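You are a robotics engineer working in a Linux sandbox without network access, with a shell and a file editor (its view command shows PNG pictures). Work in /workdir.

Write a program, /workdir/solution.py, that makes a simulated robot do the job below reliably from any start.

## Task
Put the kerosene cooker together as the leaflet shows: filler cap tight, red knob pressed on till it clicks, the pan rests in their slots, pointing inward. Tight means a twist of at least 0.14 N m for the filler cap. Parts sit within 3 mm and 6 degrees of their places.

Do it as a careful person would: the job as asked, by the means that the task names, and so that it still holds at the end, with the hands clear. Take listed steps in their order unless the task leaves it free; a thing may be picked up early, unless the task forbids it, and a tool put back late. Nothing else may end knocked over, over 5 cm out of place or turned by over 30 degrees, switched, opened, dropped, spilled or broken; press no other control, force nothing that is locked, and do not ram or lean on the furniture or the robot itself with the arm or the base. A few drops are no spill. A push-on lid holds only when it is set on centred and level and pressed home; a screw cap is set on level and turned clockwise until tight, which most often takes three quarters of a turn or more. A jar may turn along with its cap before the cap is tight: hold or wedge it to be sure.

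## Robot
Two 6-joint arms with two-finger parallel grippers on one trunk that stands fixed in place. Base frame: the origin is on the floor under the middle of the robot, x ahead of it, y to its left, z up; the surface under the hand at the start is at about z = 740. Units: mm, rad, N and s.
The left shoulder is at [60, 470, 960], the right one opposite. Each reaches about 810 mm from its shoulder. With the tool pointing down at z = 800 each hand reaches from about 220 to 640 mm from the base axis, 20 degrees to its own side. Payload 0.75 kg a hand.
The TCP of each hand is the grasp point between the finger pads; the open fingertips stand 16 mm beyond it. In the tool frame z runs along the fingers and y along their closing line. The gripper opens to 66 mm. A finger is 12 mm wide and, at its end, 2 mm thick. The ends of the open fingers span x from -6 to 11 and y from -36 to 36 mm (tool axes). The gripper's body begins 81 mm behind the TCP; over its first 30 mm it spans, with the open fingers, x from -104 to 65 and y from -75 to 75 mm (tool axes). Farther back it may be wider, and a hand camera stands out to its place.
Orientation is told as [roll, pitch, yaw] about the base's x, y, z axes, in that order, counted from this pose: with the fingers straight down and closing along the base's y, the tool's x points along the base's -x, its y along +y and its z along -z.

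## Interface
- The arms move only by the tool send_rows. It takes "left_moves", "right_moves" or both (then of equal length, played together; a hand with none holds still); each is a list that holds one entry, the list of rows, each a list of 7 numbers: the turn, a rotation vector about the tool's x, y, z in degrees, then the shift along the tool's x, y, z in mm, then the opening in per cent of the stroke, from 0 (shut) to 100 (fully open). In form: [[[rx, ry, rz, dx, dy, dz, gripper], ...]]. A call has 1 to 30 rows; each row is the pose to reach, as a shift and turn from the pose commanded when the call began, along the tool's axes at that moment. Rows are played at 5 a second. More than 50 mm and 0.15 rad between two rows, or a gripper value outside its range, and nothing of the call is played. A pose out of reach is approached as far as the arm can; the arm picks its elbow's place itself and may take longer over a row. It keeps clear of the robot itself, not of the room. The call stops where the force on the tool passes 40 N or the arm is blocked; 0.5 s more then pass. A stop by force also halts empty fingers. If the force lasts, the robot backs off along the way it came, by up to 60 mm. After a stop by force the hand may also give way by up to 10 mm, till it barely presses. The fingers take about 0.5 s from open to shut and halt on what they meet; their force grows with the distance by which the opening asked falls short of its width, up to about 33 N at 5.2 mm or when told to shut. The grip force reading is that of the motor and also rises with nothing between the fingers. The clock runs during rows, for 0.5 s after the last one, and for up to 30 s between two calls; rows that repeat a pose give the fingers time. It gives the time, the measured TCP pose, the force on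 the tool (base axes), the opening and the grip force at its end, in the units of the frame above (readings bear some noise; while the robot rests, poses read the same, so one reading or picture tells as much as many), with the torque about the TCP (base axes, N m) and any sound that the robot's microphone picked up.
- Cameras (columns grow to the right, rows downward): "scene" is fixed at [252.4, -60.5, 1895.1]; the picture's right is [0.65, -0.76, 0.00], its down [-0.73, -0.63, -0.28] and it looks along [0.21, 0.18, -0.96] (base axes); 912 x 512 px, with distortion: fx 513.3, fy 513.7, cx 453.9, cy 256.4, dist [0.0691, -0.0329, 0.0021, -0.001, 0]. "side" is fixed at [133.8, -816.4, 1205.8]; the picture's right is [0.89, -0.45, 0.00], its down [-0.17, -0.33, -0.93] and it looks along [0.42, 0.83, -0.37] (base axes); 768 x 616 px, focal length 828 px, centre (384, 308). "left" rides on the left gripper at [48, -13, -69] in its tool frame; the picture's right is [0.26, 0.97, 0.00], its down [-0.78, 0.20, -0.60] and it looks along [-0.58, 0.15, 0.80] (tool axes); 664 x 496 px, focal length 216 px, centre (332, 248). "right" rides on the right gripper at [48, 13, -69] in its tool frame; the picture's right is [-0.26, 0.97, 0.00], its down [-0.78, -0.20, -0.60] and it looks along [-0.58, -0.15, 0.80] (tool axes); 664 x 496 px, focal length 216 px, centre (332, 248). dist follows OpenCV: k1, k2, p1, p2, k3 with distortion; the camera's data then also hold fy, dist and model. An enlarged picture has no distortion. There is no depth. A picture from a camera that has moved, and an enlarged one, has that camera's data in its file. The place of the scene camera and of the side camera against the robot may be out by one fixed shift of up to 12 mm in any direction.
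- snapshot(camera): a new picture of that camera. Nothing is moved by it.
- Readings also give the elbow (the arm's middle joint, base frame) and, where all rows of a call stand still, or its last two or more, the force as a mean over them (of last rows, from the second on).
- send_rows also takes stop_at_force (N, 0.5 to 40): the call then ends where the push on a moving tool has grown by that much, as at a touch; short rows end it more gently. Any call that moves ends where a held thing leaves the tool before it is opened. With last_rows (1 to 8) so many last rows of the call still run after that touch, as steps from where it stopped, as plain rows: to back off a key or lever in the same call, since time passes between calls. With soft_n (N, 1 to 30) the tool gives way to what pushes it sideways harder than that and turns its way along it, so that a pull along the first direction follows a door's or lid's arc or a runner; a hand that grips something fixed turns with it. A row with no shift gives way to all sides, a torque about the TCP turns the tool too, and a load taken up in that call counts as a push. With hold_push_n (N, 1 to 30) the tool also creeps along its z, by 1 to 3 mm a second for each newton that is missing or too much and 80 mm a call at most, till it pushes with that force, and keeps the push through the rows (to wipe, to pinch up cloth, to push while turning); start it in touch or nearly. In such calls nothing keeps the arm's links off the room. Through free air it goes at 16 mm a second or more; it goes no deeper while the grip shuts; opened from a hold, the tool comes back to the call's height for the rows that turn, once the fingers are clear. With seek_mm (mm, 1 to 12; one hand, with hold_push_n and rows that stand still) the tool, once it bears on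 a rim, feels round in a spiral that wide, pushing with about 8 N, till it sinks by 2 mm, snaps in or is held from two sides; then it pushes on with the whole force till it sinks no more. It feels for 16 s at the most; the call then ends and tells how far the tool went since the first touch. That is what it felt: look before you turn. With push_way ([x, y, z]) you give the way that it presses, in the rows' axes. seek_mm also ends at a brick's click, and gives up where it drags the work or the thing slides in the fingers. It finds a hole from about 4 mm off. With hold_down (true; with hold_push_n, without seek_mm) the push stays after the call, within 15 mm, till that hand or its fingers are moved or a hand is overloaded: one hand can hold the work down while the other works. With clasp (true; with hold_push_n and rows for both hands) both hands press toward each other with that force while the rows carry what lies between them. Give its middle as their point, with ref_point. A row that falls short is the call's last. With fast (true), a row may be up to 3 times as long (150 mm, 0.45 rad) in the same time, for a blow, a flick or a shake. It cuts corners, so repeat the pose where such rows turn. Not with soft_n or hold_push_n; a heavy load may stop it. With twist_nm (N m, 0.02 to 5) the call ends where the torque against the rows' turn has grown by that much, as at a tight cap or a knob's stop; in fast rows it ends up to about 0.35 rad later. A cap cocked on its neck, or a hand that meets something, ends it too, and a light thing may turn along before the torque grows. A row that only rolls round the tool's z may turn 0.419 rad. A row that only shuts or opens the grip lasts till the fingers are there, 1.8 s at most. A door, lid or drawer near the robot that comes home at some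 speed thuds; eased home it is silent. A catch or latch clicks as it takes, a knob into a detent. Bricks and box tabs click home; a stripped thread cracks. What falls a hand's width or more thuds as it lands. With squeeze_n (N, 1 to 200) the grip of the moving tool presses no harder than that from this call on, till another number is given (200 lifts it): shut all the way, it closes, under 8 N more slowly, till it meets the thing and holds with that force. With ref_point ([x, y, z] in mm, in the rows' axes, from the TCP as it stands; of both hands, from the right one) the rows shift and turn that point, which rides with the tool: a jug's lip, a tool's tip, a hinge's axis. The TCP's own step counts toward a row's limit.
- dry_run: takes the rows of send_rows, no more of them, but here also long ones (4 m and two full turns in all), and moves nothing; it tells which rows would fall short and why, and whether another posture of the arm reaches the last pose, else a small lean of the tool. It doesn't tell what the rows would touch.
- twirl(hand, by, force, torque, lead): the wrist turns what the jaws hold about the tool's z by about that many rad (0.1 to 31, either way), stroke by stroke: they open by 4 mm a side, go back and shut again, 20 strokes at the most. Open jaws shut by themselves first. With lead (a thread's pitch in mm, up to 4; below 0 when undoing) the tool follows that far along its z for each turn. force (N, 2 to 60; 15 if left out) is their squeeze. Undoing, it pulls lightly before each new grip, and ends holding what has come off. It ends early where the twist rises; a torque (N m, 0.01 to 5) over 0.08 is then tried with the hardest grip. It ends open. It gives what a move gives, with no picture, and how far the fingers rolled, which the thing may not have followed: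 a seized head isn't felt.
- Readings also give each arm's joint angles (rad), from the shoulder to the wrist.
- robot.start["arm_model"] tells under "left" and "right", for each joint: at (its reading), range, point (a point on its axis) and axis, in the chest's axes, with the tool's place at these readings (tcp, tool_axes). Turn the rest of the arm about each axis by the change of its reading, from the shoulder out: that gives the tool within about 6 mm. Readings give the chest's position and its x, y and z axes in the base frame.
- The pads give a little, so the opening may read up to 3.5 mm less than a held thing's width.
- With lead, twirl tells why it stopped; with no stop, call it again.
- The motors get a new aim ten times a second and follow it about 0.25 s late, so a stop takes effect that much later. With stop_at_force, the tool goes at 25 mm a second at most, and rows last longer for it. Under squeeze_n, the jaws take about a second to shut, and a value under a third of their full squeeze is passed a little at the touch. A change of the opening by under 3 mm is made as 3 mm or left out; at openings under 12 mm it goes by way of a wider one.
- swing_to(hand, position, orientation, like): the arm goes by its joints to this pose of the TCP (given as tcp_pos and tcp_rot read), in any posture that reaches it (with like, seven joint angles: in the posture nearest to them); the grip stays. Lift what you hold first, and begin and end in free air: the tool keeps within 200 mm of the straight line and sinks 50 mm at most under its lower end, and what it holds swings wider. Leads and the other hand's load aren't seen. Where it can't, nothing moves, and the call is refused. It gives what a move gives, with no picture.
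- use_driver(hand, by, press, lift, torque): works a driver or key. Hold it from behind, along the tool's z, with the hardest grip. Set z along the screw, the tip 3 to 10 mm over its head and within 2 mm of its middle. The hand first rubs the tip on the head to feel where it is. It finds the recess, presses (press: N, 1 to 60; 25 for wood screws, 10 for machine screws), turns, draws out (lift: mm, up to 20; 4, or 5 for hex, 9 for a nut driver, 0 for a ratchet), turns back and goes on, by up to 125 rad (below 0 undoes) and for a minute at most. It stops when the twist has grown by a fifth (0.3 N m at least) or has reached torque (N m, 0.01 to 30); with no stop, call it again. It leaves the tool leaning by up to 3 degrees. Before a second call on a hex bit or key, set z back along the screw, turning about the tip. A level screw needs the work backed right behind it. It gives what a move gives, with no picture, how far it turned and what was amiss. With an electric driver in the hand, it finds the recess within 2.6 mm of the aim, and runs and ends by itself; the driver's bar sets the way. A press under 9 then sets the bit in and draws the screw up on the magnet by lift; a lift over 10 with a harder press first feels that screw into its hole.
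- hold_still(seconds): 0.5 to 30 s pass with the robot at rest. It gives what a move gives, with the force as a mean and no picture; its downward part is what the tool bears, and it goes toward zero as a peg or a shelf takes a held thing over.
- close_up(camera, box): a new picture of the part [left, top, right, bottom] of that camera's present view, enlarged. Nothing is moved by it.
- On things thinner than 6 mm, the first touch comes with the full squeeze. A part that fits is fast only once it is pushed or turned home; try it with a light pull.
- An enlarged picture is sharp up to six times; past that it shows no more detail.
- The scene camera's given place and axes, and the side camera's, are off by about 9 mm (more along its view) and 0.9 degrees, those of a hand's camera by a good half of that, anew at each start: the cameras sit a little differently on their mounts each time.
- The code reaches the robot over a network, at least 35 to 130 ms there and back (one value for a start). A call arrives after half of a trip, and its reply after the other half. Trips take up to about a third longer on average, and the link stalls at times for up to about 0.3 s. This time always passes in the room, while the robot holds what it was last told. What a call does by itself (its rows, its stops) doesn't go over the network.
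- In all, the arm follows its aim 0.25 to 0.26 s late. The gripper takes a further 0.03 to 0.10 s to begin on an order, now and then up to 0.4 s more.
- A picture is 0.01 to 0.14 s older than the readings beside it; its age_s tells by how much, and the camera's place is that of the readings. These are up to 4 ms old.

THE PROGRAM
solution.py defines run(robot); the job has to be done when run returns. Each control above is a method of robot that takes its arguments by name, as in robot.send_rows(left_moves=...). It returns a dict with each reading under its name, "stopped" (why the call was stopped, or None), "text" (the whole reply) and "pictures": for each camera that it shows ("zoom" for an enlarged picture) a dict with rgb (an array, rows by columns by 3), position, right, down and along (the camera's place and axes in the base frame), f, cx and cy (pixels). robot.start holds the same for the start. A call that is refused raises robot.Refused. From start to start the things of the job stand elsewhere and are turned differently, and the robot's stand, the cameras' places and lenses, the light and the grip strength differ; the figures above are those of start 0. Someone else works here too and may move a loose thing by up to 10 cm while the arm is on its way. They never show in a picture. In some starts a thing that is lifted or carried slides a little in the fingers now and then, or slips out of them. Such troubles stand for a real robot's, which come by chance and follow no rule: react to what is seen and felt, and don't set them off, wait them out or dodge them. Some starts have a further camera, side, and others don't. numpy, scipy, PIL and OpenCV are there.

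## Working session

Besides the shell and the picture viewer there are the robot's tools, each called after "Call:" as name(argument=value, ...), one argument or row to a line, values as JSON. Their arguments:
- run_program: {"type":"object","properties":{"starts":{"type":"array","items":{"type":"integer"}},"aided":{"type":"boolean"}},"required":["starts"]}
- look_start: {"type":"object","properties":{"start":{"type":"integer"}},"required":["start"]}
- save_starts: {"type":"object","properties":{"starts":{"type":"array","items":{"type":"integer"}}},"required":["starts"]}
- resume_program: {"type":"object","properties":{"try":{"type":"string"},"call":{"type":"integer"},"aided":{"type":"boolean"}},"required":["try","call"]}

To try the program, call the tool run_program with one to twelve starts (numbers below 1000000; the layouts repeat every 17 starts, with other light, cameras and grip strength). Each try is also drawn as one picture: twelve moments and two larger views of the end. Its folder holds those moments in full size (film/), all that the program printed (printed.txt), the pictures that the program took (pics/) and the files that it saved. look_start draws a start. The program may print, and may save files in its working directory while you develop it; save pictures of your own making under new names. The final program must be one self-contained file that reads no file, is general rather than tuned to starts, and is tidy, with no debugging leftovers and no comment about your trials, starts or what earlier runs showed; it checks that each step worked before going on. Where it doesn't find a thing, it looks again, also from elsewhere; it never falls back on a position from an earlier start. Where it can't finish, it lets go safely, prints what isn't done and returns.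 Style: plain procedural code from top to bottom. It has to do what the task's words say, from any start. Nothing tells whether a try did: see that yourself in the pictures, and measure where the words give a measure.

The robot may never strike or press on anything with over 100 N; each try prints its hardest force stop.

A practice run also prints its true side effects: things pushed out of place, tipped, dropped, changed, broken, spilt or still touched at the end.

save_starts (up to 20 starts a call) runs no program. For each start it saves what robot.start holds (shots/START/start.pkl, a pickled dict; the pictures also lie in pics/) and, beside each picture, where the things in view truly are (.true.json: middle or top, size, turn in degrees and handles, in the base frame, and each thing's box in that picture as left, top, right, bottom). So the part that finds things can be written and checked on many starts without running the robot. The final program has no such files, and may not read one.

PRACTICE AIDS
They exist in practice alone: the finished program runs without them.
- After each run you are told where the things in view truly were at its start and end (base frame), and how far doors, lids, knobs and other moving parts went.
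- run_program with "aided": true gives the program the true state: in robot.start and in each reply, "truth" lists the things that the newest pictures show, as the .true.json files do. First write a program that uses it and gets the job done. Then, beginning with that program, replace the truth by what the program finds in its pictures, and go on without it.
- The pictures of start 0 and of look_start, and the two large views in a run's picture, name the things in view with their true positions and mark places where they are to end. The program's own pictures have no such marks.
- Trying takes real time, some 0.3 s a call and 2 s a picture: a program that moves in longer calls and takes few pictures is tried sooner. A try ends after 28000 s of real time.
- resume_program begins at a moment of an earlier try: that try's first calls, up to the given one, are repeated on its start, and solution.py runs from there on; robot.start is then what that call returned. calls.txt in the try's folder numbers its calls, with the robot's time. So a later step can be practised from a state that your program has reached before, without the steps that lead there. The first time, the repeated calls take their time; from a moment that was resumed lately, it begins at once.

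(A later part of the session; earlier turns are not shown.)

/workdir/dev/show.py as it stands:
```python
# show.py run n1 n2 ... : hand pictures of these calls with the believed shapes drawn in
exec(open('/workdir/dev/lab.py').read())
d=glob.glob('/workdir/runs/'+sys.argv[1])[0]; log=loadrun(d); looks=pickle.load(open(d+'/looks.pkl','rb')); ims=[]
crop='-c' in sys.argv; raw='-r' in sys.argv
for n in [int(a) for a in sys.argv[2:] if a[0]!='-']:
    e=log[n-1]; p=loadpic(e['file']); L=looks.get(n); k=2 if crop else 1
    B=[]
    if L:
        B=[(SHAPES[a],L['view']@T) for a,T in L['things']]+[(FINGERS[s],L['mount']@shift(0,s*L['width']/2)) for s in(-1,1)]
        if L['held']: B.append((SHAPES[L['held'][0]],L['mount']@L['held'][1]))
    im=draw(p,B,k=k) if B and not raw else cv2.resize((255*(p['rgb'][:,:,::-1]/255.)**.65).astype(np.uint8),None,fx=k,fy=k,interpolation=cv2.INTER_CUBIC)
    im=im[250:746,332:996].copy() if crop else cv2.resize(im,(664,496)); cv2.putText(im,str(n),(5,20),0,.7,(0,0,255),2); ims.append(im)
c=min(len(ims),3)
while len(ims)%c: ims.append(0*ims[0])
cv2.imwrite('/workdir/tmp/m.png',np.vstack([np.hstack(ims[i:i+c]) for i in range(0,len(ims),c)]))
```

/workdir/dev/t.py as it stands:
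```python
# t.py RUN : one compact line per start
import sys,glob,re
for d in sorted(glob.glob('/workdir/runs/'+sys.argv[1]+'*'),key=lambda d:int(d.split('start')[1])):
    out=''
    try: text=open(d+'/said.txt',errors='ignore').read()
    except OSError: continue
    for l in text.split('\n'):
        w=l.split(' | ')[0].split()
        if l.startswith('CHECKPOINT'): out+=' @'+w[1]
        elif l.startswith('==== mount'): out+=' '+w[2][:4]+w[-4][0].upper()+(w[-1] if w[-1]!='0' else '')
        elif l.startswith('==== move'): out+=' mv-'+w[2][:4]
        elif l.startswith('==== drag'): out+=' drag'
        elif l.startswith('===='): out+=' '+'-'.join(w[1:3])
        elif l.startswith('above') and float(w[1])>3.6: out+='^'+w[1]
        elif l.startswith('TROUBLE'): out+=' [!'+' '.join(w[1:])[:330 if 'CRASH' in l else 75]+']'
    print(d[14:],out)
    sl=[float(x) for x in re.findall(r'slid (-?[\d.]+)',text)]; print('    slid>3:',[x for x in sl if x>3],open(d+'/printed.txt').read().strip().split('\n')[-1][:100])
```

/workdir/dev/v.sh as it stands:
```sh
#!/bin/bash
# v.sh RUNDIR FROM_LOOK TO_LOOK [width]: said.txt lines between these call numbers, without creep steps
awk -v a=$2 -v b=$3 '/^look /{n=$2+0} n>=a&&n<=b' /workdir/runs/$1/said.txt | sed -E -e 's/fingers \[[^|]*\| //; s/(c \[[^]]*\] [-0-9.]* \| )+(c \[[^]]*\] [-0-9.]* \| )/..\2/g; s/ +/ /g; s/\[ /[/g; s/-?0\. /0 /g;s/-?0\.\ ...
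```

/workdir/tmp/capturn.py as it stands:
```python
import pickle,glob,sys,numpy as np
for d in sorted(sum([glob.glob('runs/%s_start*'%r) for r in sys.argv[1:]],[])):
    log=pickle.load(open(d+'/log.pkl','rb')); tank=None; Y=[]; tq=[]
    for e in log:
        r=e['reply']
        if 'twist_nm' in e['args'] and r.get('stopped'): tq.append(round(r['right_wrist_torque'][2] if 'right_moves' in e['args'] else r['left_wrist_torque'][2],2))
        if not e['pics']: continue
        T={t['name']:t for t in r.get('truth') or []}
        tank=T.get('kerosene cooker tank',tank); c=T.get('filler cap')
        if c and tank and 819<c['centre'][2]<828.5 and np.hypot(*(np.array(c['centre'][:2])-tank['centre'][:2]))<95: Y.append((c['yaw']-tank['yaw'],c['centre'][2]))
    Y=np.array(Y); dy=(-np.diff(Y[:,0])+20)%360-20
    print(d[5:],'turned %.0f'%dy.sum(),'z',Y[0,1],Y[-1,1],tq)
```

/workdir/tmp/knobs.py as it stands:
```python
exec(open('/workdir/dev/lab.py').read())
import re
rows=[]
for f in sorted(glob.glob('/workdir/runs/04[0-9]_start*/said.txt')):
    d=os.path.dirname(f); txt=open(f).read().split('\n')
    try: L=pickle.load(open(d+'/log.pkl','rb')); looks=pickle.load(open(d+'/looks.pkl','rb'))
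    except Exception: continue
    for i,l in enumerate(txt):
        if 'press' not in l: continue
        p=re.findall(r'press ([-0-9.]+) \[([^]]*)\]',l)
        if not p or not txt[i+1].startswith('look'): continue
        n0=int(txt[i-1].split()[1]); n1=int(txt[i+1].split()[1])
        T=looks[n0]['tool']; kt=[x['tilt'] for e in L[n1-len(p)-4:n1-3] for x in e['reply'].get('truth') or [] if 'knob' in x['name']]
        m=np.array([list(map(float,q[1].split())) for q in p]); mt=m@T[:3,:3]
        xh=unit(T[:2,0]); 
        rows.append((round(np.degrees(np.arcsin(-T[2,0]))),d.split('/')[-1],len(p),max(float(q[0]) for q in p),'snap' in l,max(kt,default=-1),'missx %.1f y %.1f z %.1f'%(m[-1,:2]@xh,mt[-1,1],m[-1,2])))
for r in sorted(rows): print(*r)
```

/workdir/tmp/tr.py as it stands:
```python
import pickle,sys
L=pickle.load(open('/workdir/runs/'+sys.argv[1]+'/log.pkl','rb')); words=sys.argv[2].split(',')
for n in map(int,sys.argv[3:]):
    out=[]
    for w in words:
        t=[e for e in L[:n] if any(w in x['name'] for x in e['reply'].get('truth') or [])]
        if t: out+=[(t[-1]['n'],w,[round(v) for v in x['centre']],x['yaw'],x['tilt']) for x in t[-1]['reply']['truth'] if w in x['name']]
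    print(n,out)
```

```bash
cd /workdir; python3 dev/t.py 053 | grep -v "slid>" | cut -c1-420; python3 tmp/knobs.py | grep 053; python3 tmp/capturn.py 053 | cut -c1-160; python3 - <<'EOF'
import pickle
log=pickle.load(open('runs/053_start175/log.pkl','rb'))
k=[(e['n'],t['centre']) for e in log for t in e['reply'].get('truth') or [] if 'knob' in t['name']]; print(k[-1],len(log))
EOF
```

```text
053_start165  @0 @34 drag @62 drag [!67 the tank is not where it was] @67 @76 capR @208 knobR8 @266 narrR8 @312 spreR8 @341 wideR16 @387 drumR @454 mv-rest drag @507 drag @538 ringL @582 restL [!602 the rest 1 slides in the fingers] @602 mv-rest @644 restL @699 restR16 [!714 the rest 2 slides in the fingers] @714 mv-rest @758 restR16 @800 restL
053_start166  @0 @36 drag [!41 the tank is not where it was] @41 @64 mv-knob mv-narr mv-wide drag @189 capR @335 drag @365 knobR8^7.4^7.8^3.9^3.8^7.6 [!503 the knob does not go down] @503 mv-knob @541 knobL16 @598 narrR @648 spreR24 @683 wideR @722 drumR24 @770 drag @805 drag @840 ringL @888 restL32 @939 restL @988 restL16
053_start167  @0 @29 drag @73 capR @206 knobR40 @262 narrR @306 spreR @342 wideR8 @393 drumR @462 drag @494 ringL @536 restL @583 restL @634 restL16
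053_start168  @0 @33 capR @163 knobR16 @220 narrR16 @267 spreR16 @309 wideR32 @359 drumR24 @415 mv-rest [!435 the rest 3 is not where it was] @435 @456 mv-rest drag @531 ringL @585 restL @631 restL24^6.9^6.9^6.9^6.1^6.7 [!780 the rest 2 does not go down] @780 mv-rest @826 restL @866 mv-rest @898 mv-rest [!906 the left hand meets something on its way down] @906 @926 mv-rest @966 mv-rest @1007 restL16
053_start169  @0 @34 mv-cap mv-spre mv-wide drag @157 capR @280 knobR8 @338 narrR16 @380 spreR @419 wideR @460 drumR @518 drag @540 mv-ring mv-rest mv-rest drag @698 ringL [!721 the tank is not where it was] @721 mv-ring @769 ringL [!789 the left arm stopped: stopped in row 4 (left hand): the held thing left] @789 @809 ringL @859 restL [!878 the rest 1 slides in the fingers] @878 mv-rest @918 restL @964 restL16 @1001
053_start170  @0 @24 mv-wide drag @95 mv-knob mv-rest drag @216 drag @243 mv-cap @286 capR @411 knobR @470 narrR @510 spreR48 @549 wideR @595 drumR32 @650 drag @675 mv-rest drag @766 ringL @817 restL @853 restL @896 restL8
053_start172  @0 @27 drag @51 capR @177 knobR16 @235 narrR16 @282 spreR16 @317 wideR16 @366 drumR16 @430 drag @452 drag @475 drag @508 mv-rest mv-rest drag @623 ringL @672 restL [!684 the left arm stopped: stopped in row 4 (left hand): the held thing left] @684 @700 restL @741 restL @777 restL16
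053_start175  @0 @23 drag @46 drag @72 capR @208 knobR @264 narrR16 @306 spreR16 @350 wideR24 @406 drumR24 @464 mv-rest drag @531 ringL @577 restL @615 restL @664 mv-rest @705 restL16
053_start176  @0 @30 drag @61 mv-cap [!72 the right arm stopped: stopped in row 4 (right hand): the held thing lef] @72 @85 capR @222 knobR8^7.9^11.0^14.0^11.7^11.9 [!342 the knob does not go down] @342 mv-knob @387 knobR16 @458 narrR48 @501 spreR8 @539 wideR @580 drumR @635 mv-rest mv-rest drag @759 ringL @800 restL @851 restL @889 restL8
053_start177  @0 @42 drag @61 capR @189 knobR @244 narrR48 @297 spreR16 @338 wideR16 @385 drumR @440 drag @462 mv-rest mv-rest drag @559 ringL @599 restL @642 restL @689 restL32 [!705 the ring is not where it was] @705 mv-rest @751 restL24
053_start181  @0 @26 drag @56 capR @183 knobR [!189 the knob is not where it was] @189 @200 knobR16 @257 narrR [!270 the narrow sleeve slides in the fingers] @270 mv-narr @318 narrR @366 spreR8 @397 wideR8 @433 drumR24 @493 drag @523 @523 ringL @562 restL @607 restL @650 @650 mv-rest @685 restR8
053_start218  @0 @26 drag @62 capR @198 knobR40 @253 narrR @298 spreR @333 wideR8 @387 drumR @445 drag @476 ringL @523 restL @567 restL32 @615 mv-rest @651 restL24
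053_start165 turned 1080 z 827.0 821.0 [-0.4, -0.34]
053_start166 turned 1079 z 827.0 821.0 [-0.37, -0.28]
053_start167 turned 1076 z 827.0 821.0 [-0.32, -0.33]
053_start168 turned 1079 z 827.0 821.0 [-0.35, -0.34]
053_start169 turned 1079 z 827.0 821.0 [-0.31, -0.36]
053_start170 turned 1078 z 827.0 821.0 [-0.43, -0.38]
053_start172 turned 1080 z 827.0 821.0 [-0.38, -0.28]
053_start175 turned 1080 z 827.0 821.0 [-0.35, -0.35]
053_start176 turned 1080 z 827.0 821.0 [-0.34, -0.33]
053_start177 turned 1078 z 827.0 821.0 [-0.42, -0.38]
053_start181 turned 1075 z 827.0 821.0 [-0.33, -0.35]
053_start218 turned 1076 z 827.0 821.0 [-0.35, -0.36]
(755, [379.0, -58.0, 813.0]) 755
```

```bash
cd /workdir && cat dev/final.sh && dev/final.sh && wc -l final.py && dev/v.sh 053_start176 215 345 200 | head -80
```

```text
#!/bin/bash
# tidy build
cd /workdir; python3 - <<'PY'
import glob,re
s='\n\n\n'.join(open(f).read().strip('\n') for f in sorted(glob.glob('src/[a-y]_*.py')))+'\n'
s=''.join(l for l in s.splitlines(True) if '# DEBUG' not in l)
assert not re.search(r'\b(say|remember|checkpoint|VERB|RESUME|Logged|debug_stop|tr)\b\(?',s.replace('says','')), re.findall(r'.*\b(?:say|remember|checkpoint|VERB|RESUME|Logged|debug_stop|tr)\b.*',s)
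open('final.py','w').write(s); compile(s,'final.py','exec'); print(len(s.splitlines()),'lines, longest',max(map(len,s.splitlines())))
PY
1865 lines, longest 143
1865 final.py
look 222 | knob 9 0.79 1838 [-0.1 0.1 0.2 -0.2 -0.3 0.3] | tank 1 0.57 2594 [0.2 0 -0.5 -0.3 -0.4 -0.2] | measure 0.73 346 [0.5 0.2 0 -0.7 -0.6 0 ] | 
SEATED cap 1 [0.5 0.2 0 -0.7 -0.6 0 ] | 
CHECKPOINT 222 | 
drag total 1.9 0 | 
==== mount knob right 2.5 tilt 8 | 
look 225 | tank 10 0.61 2053 [0.1 0.2 0 -1.1 0.8 -0.7] | knob 1 0.80 130 [0 0 0 0.7 -0.1 0.4] | 
look 228 | tank 10 0.63 1075 [0 -0.1 0.1 -0.3 0.3 -0.5] | knob 1 0.76 164 [0 0 0 0.3 0 0.5] | miss [0.2 -1.5 -1.5] 0.3 | 
look 230 | tank 10 0.75 401 [-0.2 -0.2 0.1 0.4 0 -0.2] | knob 1 0.67 178 [0 0 0 -0.1 0 0.4] | miss [-0.1 -0.6 0.2] 0.5 | width 20.9 | 
look 233 | grip 0.69 0.69 [0 0.2 0 -0.4 0 0 ] | tank 10 0.67 728 [0.1 0.1 -0.1 0 0 -0.5] | 
look 235 | grip 0.61 0.63 [0 0.1 0 0 0 0 ] | free 0.75 0.79 [0 0.1 0 0 0 0 ] | tank 10 0.63 2463 [-0.1 0.3 0 -0.7 0.1 -1.8] | slid -2.1 | 
look 237 | grip 0.65 0.72 [0.2 -4.1 0 -0.7 -0.1 0.6] | tank 10 0.66 2940 [0.2 0.2 0 -0.6 0.1 -0.7] | slid -1.4 | 
look 240 | grip 0.61 0.67 [0 -1.6 0 -0.5 0 0.5] | narrow sleeve 8 0.86 347 [-0.2 0 -0.1 -0.2 -2.3 3.1] | tank 2 0.75 1737 [0.1 -0.3 0.5 -0.5 3.3 -1.1] | 
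look 246 | grip 0.77 0.77 [0 -0.1 0 0 0 0 ] | narrow sleeve 8 0.72 359 [-0.1 0.1 0.2 0.1 -1.2 0.7] | tank 2 0.74 1509 [0 0 -0.3 0 1.3 -1.4] | miss [0.1 0.1 0.7] 0.3 | ..c [-1.5 -0.9 -8.1] 7.1 | 
look 261 | grip 0.73 0.86 [0 -5.5 0 -0.5 0.1 0.1] | narrow sleeve 8 0.75 334 [-0.1 0 0.1 -0.2 -0.8 0.4] | tank 2 0.66 1482 [0.1 0 -0.2 0.5 0.5 -0.4] | 
above 7.9 [([466.0, -76.0, 826.0], 117.0, 3, [815.0, 838.0])] | 
look 265 | grip 0.87 0.87 [0 -0.2 0 0 0 0 ] | narrow sleeve 8 0.88 322 [-0.1 0 0 -0.5 -0.9 0.7] | tank 2 0.68 1538 [0.1 -0.2 0 1. 0.8 -0.8] | miss [-0.4 0 -0.2] 0.3 | ..c [-0.3 -0.2 -10.6] 8.7 | 
look 279 | grip 0.86 0.86 [0 -0.1 0 0 0 0 ] | narrow sleeve 8 0.70 338 [-0.1 0 0.1 -0.1 -0.4 0.4] | tank 2 0.64 1519 [0.2 0 -0.2 0.2 0.6 0.1] | 
above 11.0 [([466.0, -74.0, 829.0], 117.0, 7, [817.0, 842.0])] | 
look 281 | grip 0.87 0.88 [0 -0.1 0 0 0 0 ] | narrow sleeve 8 0.76 324 [-0.1 0 0 -0.3 -0.7 0.3] | tank 2 0.65 1544 [0 0 0 0.4 0.5 -0.4] | miss [-0.8 0.2 1.4] 0.3 | ..c [0.5 -1.2 -14.2] 3.9 | 
look 292 | grip 0.89 0.87 [0 -0.1 0 0 0 0 ] | narrow sleeve 8 0.89 327 [-0.1 0 0.1 -0.2 -0.7 0.3] | tank 2 0.63 1573 [0.1 0 0 0.1 0.8 -0.6] | 
above 14.0 [([464.0, -76.0, 832.0], 118.0, 8, [819.0, 845.0])] | 
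look 295 | grip 0.85 0.85 [0 -0.1 0 0 0 0 ] | narrow sleeve 8 0.78 319 [-0.1 0 0.1 -0.4 -0.4 0.4] | tank 2 0.64 1622 [0.1 0 0 0.4 0.7 -0.4] | miss [1.3 0.8 2. ] 0.3 | 
look 299 | grip 0.84 0.84 [0 -0.1 0 0 0 0 ] | narrow sleeve 8 0.84 360 [-0.1 0 0.1 -0.1 -0.5 0.3] | tank 2 0.62 1594 [0.1 0 -0.1 0 0.4 -0.2] | miss [-1.5 0.3 -1.1] 0.2 | ..c [-0.5 -0.2 -11.5] 5.2 | 
look 320 | grip 0.85 0.85 [0 0 0 0 0 0] | narrow sleeve 8 0.86 336 [-0.1 0 0.1 -0.4 -0.3 0.5] | tank 2 0.63 1590 [0 -0.1 0 0 0.3 -0.5] | 
above 11.7 [([468.0, -76.0, 830.0], 118.0, 8, [817.0, 843.0])] | 
look 322 | grip 0.86 0.86 [0 -0.1 0 0 0 0 ] | narrow sleeve 8 0.80 341 [0.1 0 0 0 -1. 0.1] | tank 2 0.62 1526 [0.1 0 -0.3 0.2 0.1 -0.2] | miss [-1.1 0 -0.8] 0.3 | ..c [-1.4 -0.6 -11.6] 6.2 | 
look 342 | grip 0.85 0.85 [0 0 0 0 0 0] | narrow sleeve 8 0.89 330 [-0.1 0 0.1 -0.3 0 0.6] | tank 2 0.63 1559 [0 0 0.1 0.2 0.9 -0.2] | 
above 11.9 [([465.0, -75.0, 830.0], 118.0, 8, [817.0, 843.0])] | 
TROUBLE 342 the knob does not go down | 
CHECKPOINT 342 | 
==== move knob knob right [440 6.] 2.8 lean 0 tilt 20 | 
```

```bash
cd /workdir && python3 dev/show.py 053_start176 246 261 279 320 && python3 tmp/tr.py 053_start176 knob,cooker,tank 237 246 261 279 292 320 342; dev/v.sh 053_start176 342 470 200 | head -50
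```

```text
237 [(237, 'knob', [615, -331, 931], 40.0, 1), (237, 'cooker', [383, -166, 829], 48.0, 0), (237, 'cooker', [534, 265, 749], -39.0, 0), (237, 'tank', [383, -166, 829], 48.0, 0)]
246 [(246, 'knob', [465, -76, 835], 117.0, 6), (246, 'cooker', [383, -166, 829], 48.0, 0), (246, 'cooker', [534, 265, 749], -39.0, 0), (246, 'tank', [383, -166, 829], 48.0, 0)]
261 [(261, 'knob', [466, -76, 826], 117.0, 3), (261, 'cooker', [383, -166, 828], 48.0, 0), (261, 'cooker', [534, 265, 749], -39.0, 0), (261, 'tank', [383, -166, 828], 48.0, 0)]
279 [(279, 'knob', [466, -74, 829], 117.0, 7), (279, 'cooker', [383, -166, 828], 48.0, 0), (279, 'cooker', [534, 265, 749], -39.0, 0), (279, 'tank', [383, -166, 828], 48.0, 0)]
292 [(292, 'knob', [464, -76, 832], 118.0, 8), (292, 'cooker', [384, -166, 829], 47.0, 0), (292, 'cooker', [534, 265, 749], -39.0, 0), (292, 'tank', [384, -166, 829], 47.0, 0)]
320 [(320, 'knob', [468, -76, 830], 118.0, 8), (320, 'cooker', [384, -167, 828], 47.0, 0), (320, 'cooker', [534, 265, 749], -39.0, 0), (320, 'tank', [384, -167, 828], 47.0, 0)]
342 [(342, 'knob', [465, -75, 830], 118.0, 8), (342, 'cooker', [384, -167, 829], 47.0, 0), (342, 'cooker', [534, 265, 749], -39.0, 0), (342, 'tank', [384, -167, 829], 47.0, 0)]
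look 342 | grip 0.85 0.85 [0 0 0 0 0 0] | narrow sleeve 8 0.89 330 [-0.1 0 0.1 -0.3 0 0.6] | tank 2 0.63 1559 [0 0 0.1 0.2 0.9 -0.2] | 
above 11.9 [([465.0, -75.0, 830.0], 118.0, 8, [817.0, 843.0])] | 
TROUBLE 342 the knob does not go down | 
CHECKPOINT 342 | 
==== move knob knob right [440 6.] 2.8 lean 0 tilt 20 | 
look 346 | grip 0.89 0.90 [0 0 0 0 0 0] | tank 10 0.65 2331 [-0.3 0.1 0.3 -0.8 -0.1 -1.4] | 
look 348 | grip 0.88 0.88 [0 0 0 0 0 0] | tank 10 0.53 1437 [-0.1 0.2 0.3 0 0.3 0.8] | miss [2.8 0.9 -3.1] 0.3 | ..c [-1.8 -1.1 -0.6] 3.5 | 
look 374 | tank 10 0.57 620 [0.1 0.1 -0.1 0.9 0.6 -0.8] | knob 1 1.00 134 [0 0 0 0.9 -0.5 1.4] | 
tank 0.68 | 
CHECKPOINT 387 | 
drag total 1.9 0 | 
look 391 | tank 10 0.44 2973 [-0.6 1.5 -0.6 -16.1 -4.2 -11.5] | 
look 394 | tank 10 0.55 1395 [-1.1 -0.3 -0.2 0.1 -5.9 -3.5] | 
INSPECT knob knob 0.72 [0 0 0 2.7 0.5 -0.7] lean 0 [('knob', 0, 87), ('upturned knob', 13, 13), ('lying knob', 7, 13), ('lying knob', 12, 6)] | 
==== mount knob right 3.1 tilt 16 | 
look 400 | tank 10 0.69 1786 [0.2 0.3 -0.3 -1.4 -0.8 1.6] | knob 1 0.76 152 [0 0 0 -0.6 -0.4 0.3] | 
look 402 | tank 10 0.59 1009 [-0.2 -0.1 0.2 0 -0.5 -0.4] | knob 1 0.76 188 [0 0 0 0.2 -0.3 0.4] | miss [-0.6 1.7 0.2] 0.7 | 
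look 405 | tank 10 0.45 508 [0 0 -0.2 0.3 0.9 -0.7] | knob 1 0.81 236 [0 0 0 -0.3 -0.2 0.4] | miss [-1.6 -0.4 -0.1] 0.5 | 
look 408 | tank 10 0.44 511 [0.1 0 0 -0.1 -0.3 -0.6] | knob 1 0.83 238 [0 0 0 0.3 -0.1 0.4] | miss [-0.8 0.1 0.1] 0.1 | width 20.5 | 
look 411 | grip 0.72 0.72 [-0.1 -0.6 0.1 -1.5 0.2 -1.1] | tank 10 0.58 986 [-0.1 0 0 -0.6 0 -0.7] | 
look 413 | grip 0.79 0.80 [0 0 0 0 0 -0.1] | tank 10 0.71 1641 [0.1 0.2 -0.1 0 -0.4 0.4] | slid 0.1 | 
look 415 | grip 0.82 0.83 [0 0 0 0 0 0] | tank 10 0.71 1816 [0 -0.1 -0.1 -0.3 0.4 0.3] | slid 0.1 | 
look 417 | grip 0.77 0.73 [0 0 0 0.1 -0.1 0 ] | narrow sleeve 8 0.87 54 [0.1 0.1 0.1 0.3 -0.5 0.1] | tank 2 0.63 3225 [0.2 0.1 0.2 -0.1 0.6 -0.6] | 
look 420 | grip 0.74 0.74 [0.1 0.1 0 0.1 0 -0.1] | narrow sleeve 8 0.81 75 [0 0 0 0 0 0] | tank 2 0.59 2504 [0 0 -0.1 0 -0.1 0.1] | miss [0.7 0.1 -1.6] 0.3 | ..c [0.3 0.1 2. ] 1.6 | 
look 439 | grip 0.70 0.73 [0.1 0.2 0 0.1 -0.1 -0.1] | narrow sleeve 8 0.90 73 [0 0 0 0.1 -0.1 0.1] | tank 2 0.57 1921 [0.1 0.1 0.2 -0.2 0.1 -0.2] | 
above -2.0 [] | ..c [0.6 2.2 -0.1] 0.5 | press 8.6 [0.2 1.6 -0.7] | press 11.0 [0 1.7 -0.6] | press 12.2 [-0.1 1.6 -0.6] | press 13.1 [-0.3 1.7 -0.4] | SOUND 455 heard snap | press 17.7 [-0.3 1.1 0.3]
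look 458 | narrow sleeve 8 0.85 402 [-0.1 -0.1 0 -1. 0.5 0.1] | tank 2 0.64 3018 [0.1 0 -0.2 1.4 -0.4 -0.4] | measure 0.95 198 [0.4 -0.1 0 -1.2 0.2 0.1] | 
SEATED knob 1 [0.4 -0.1 0 -1.2 0.2 0.1] | 
CHECKPOINT 458 | 
drag total 1.9 0 | 
==== mount narrow sleeve right 6.1 tilt 48 | 
look 461 | tank 10 0.70 1876 [0.1 0.3 -0.3 1. 0.2 1. ] | narrow sleeve 1 0.70 475 [0 0 0 -0.6 -0.2 0.9] | 
look 463 | tank 10 0.71 1249 [0.2 -0.2 0.1 0.3 0.3 -0.2] | narrow sleeve 1 0.71 595 [0 0 0 -0.1 -0.4 0.4] | miss [-0.2 -1.2 -1.7] 0.2 | 
look 467 | tank 10 0.79 296 [0.2 0 0 0 0 -0.5] | narrow sleeve 1 0.69 669 [0 0 0 0.5 -0.2 -0.6] | miss [-0.4 -1. 1. ] 0.4 | width 38.5 | 
look 470 | grip 0.76 0.76 [-0.4 0 -0.7 0.4 -0.1 -0.4] | tank 10 0.67 1054 [-0.1 -0.1 0 0.1 0.4 0.3] | 
```

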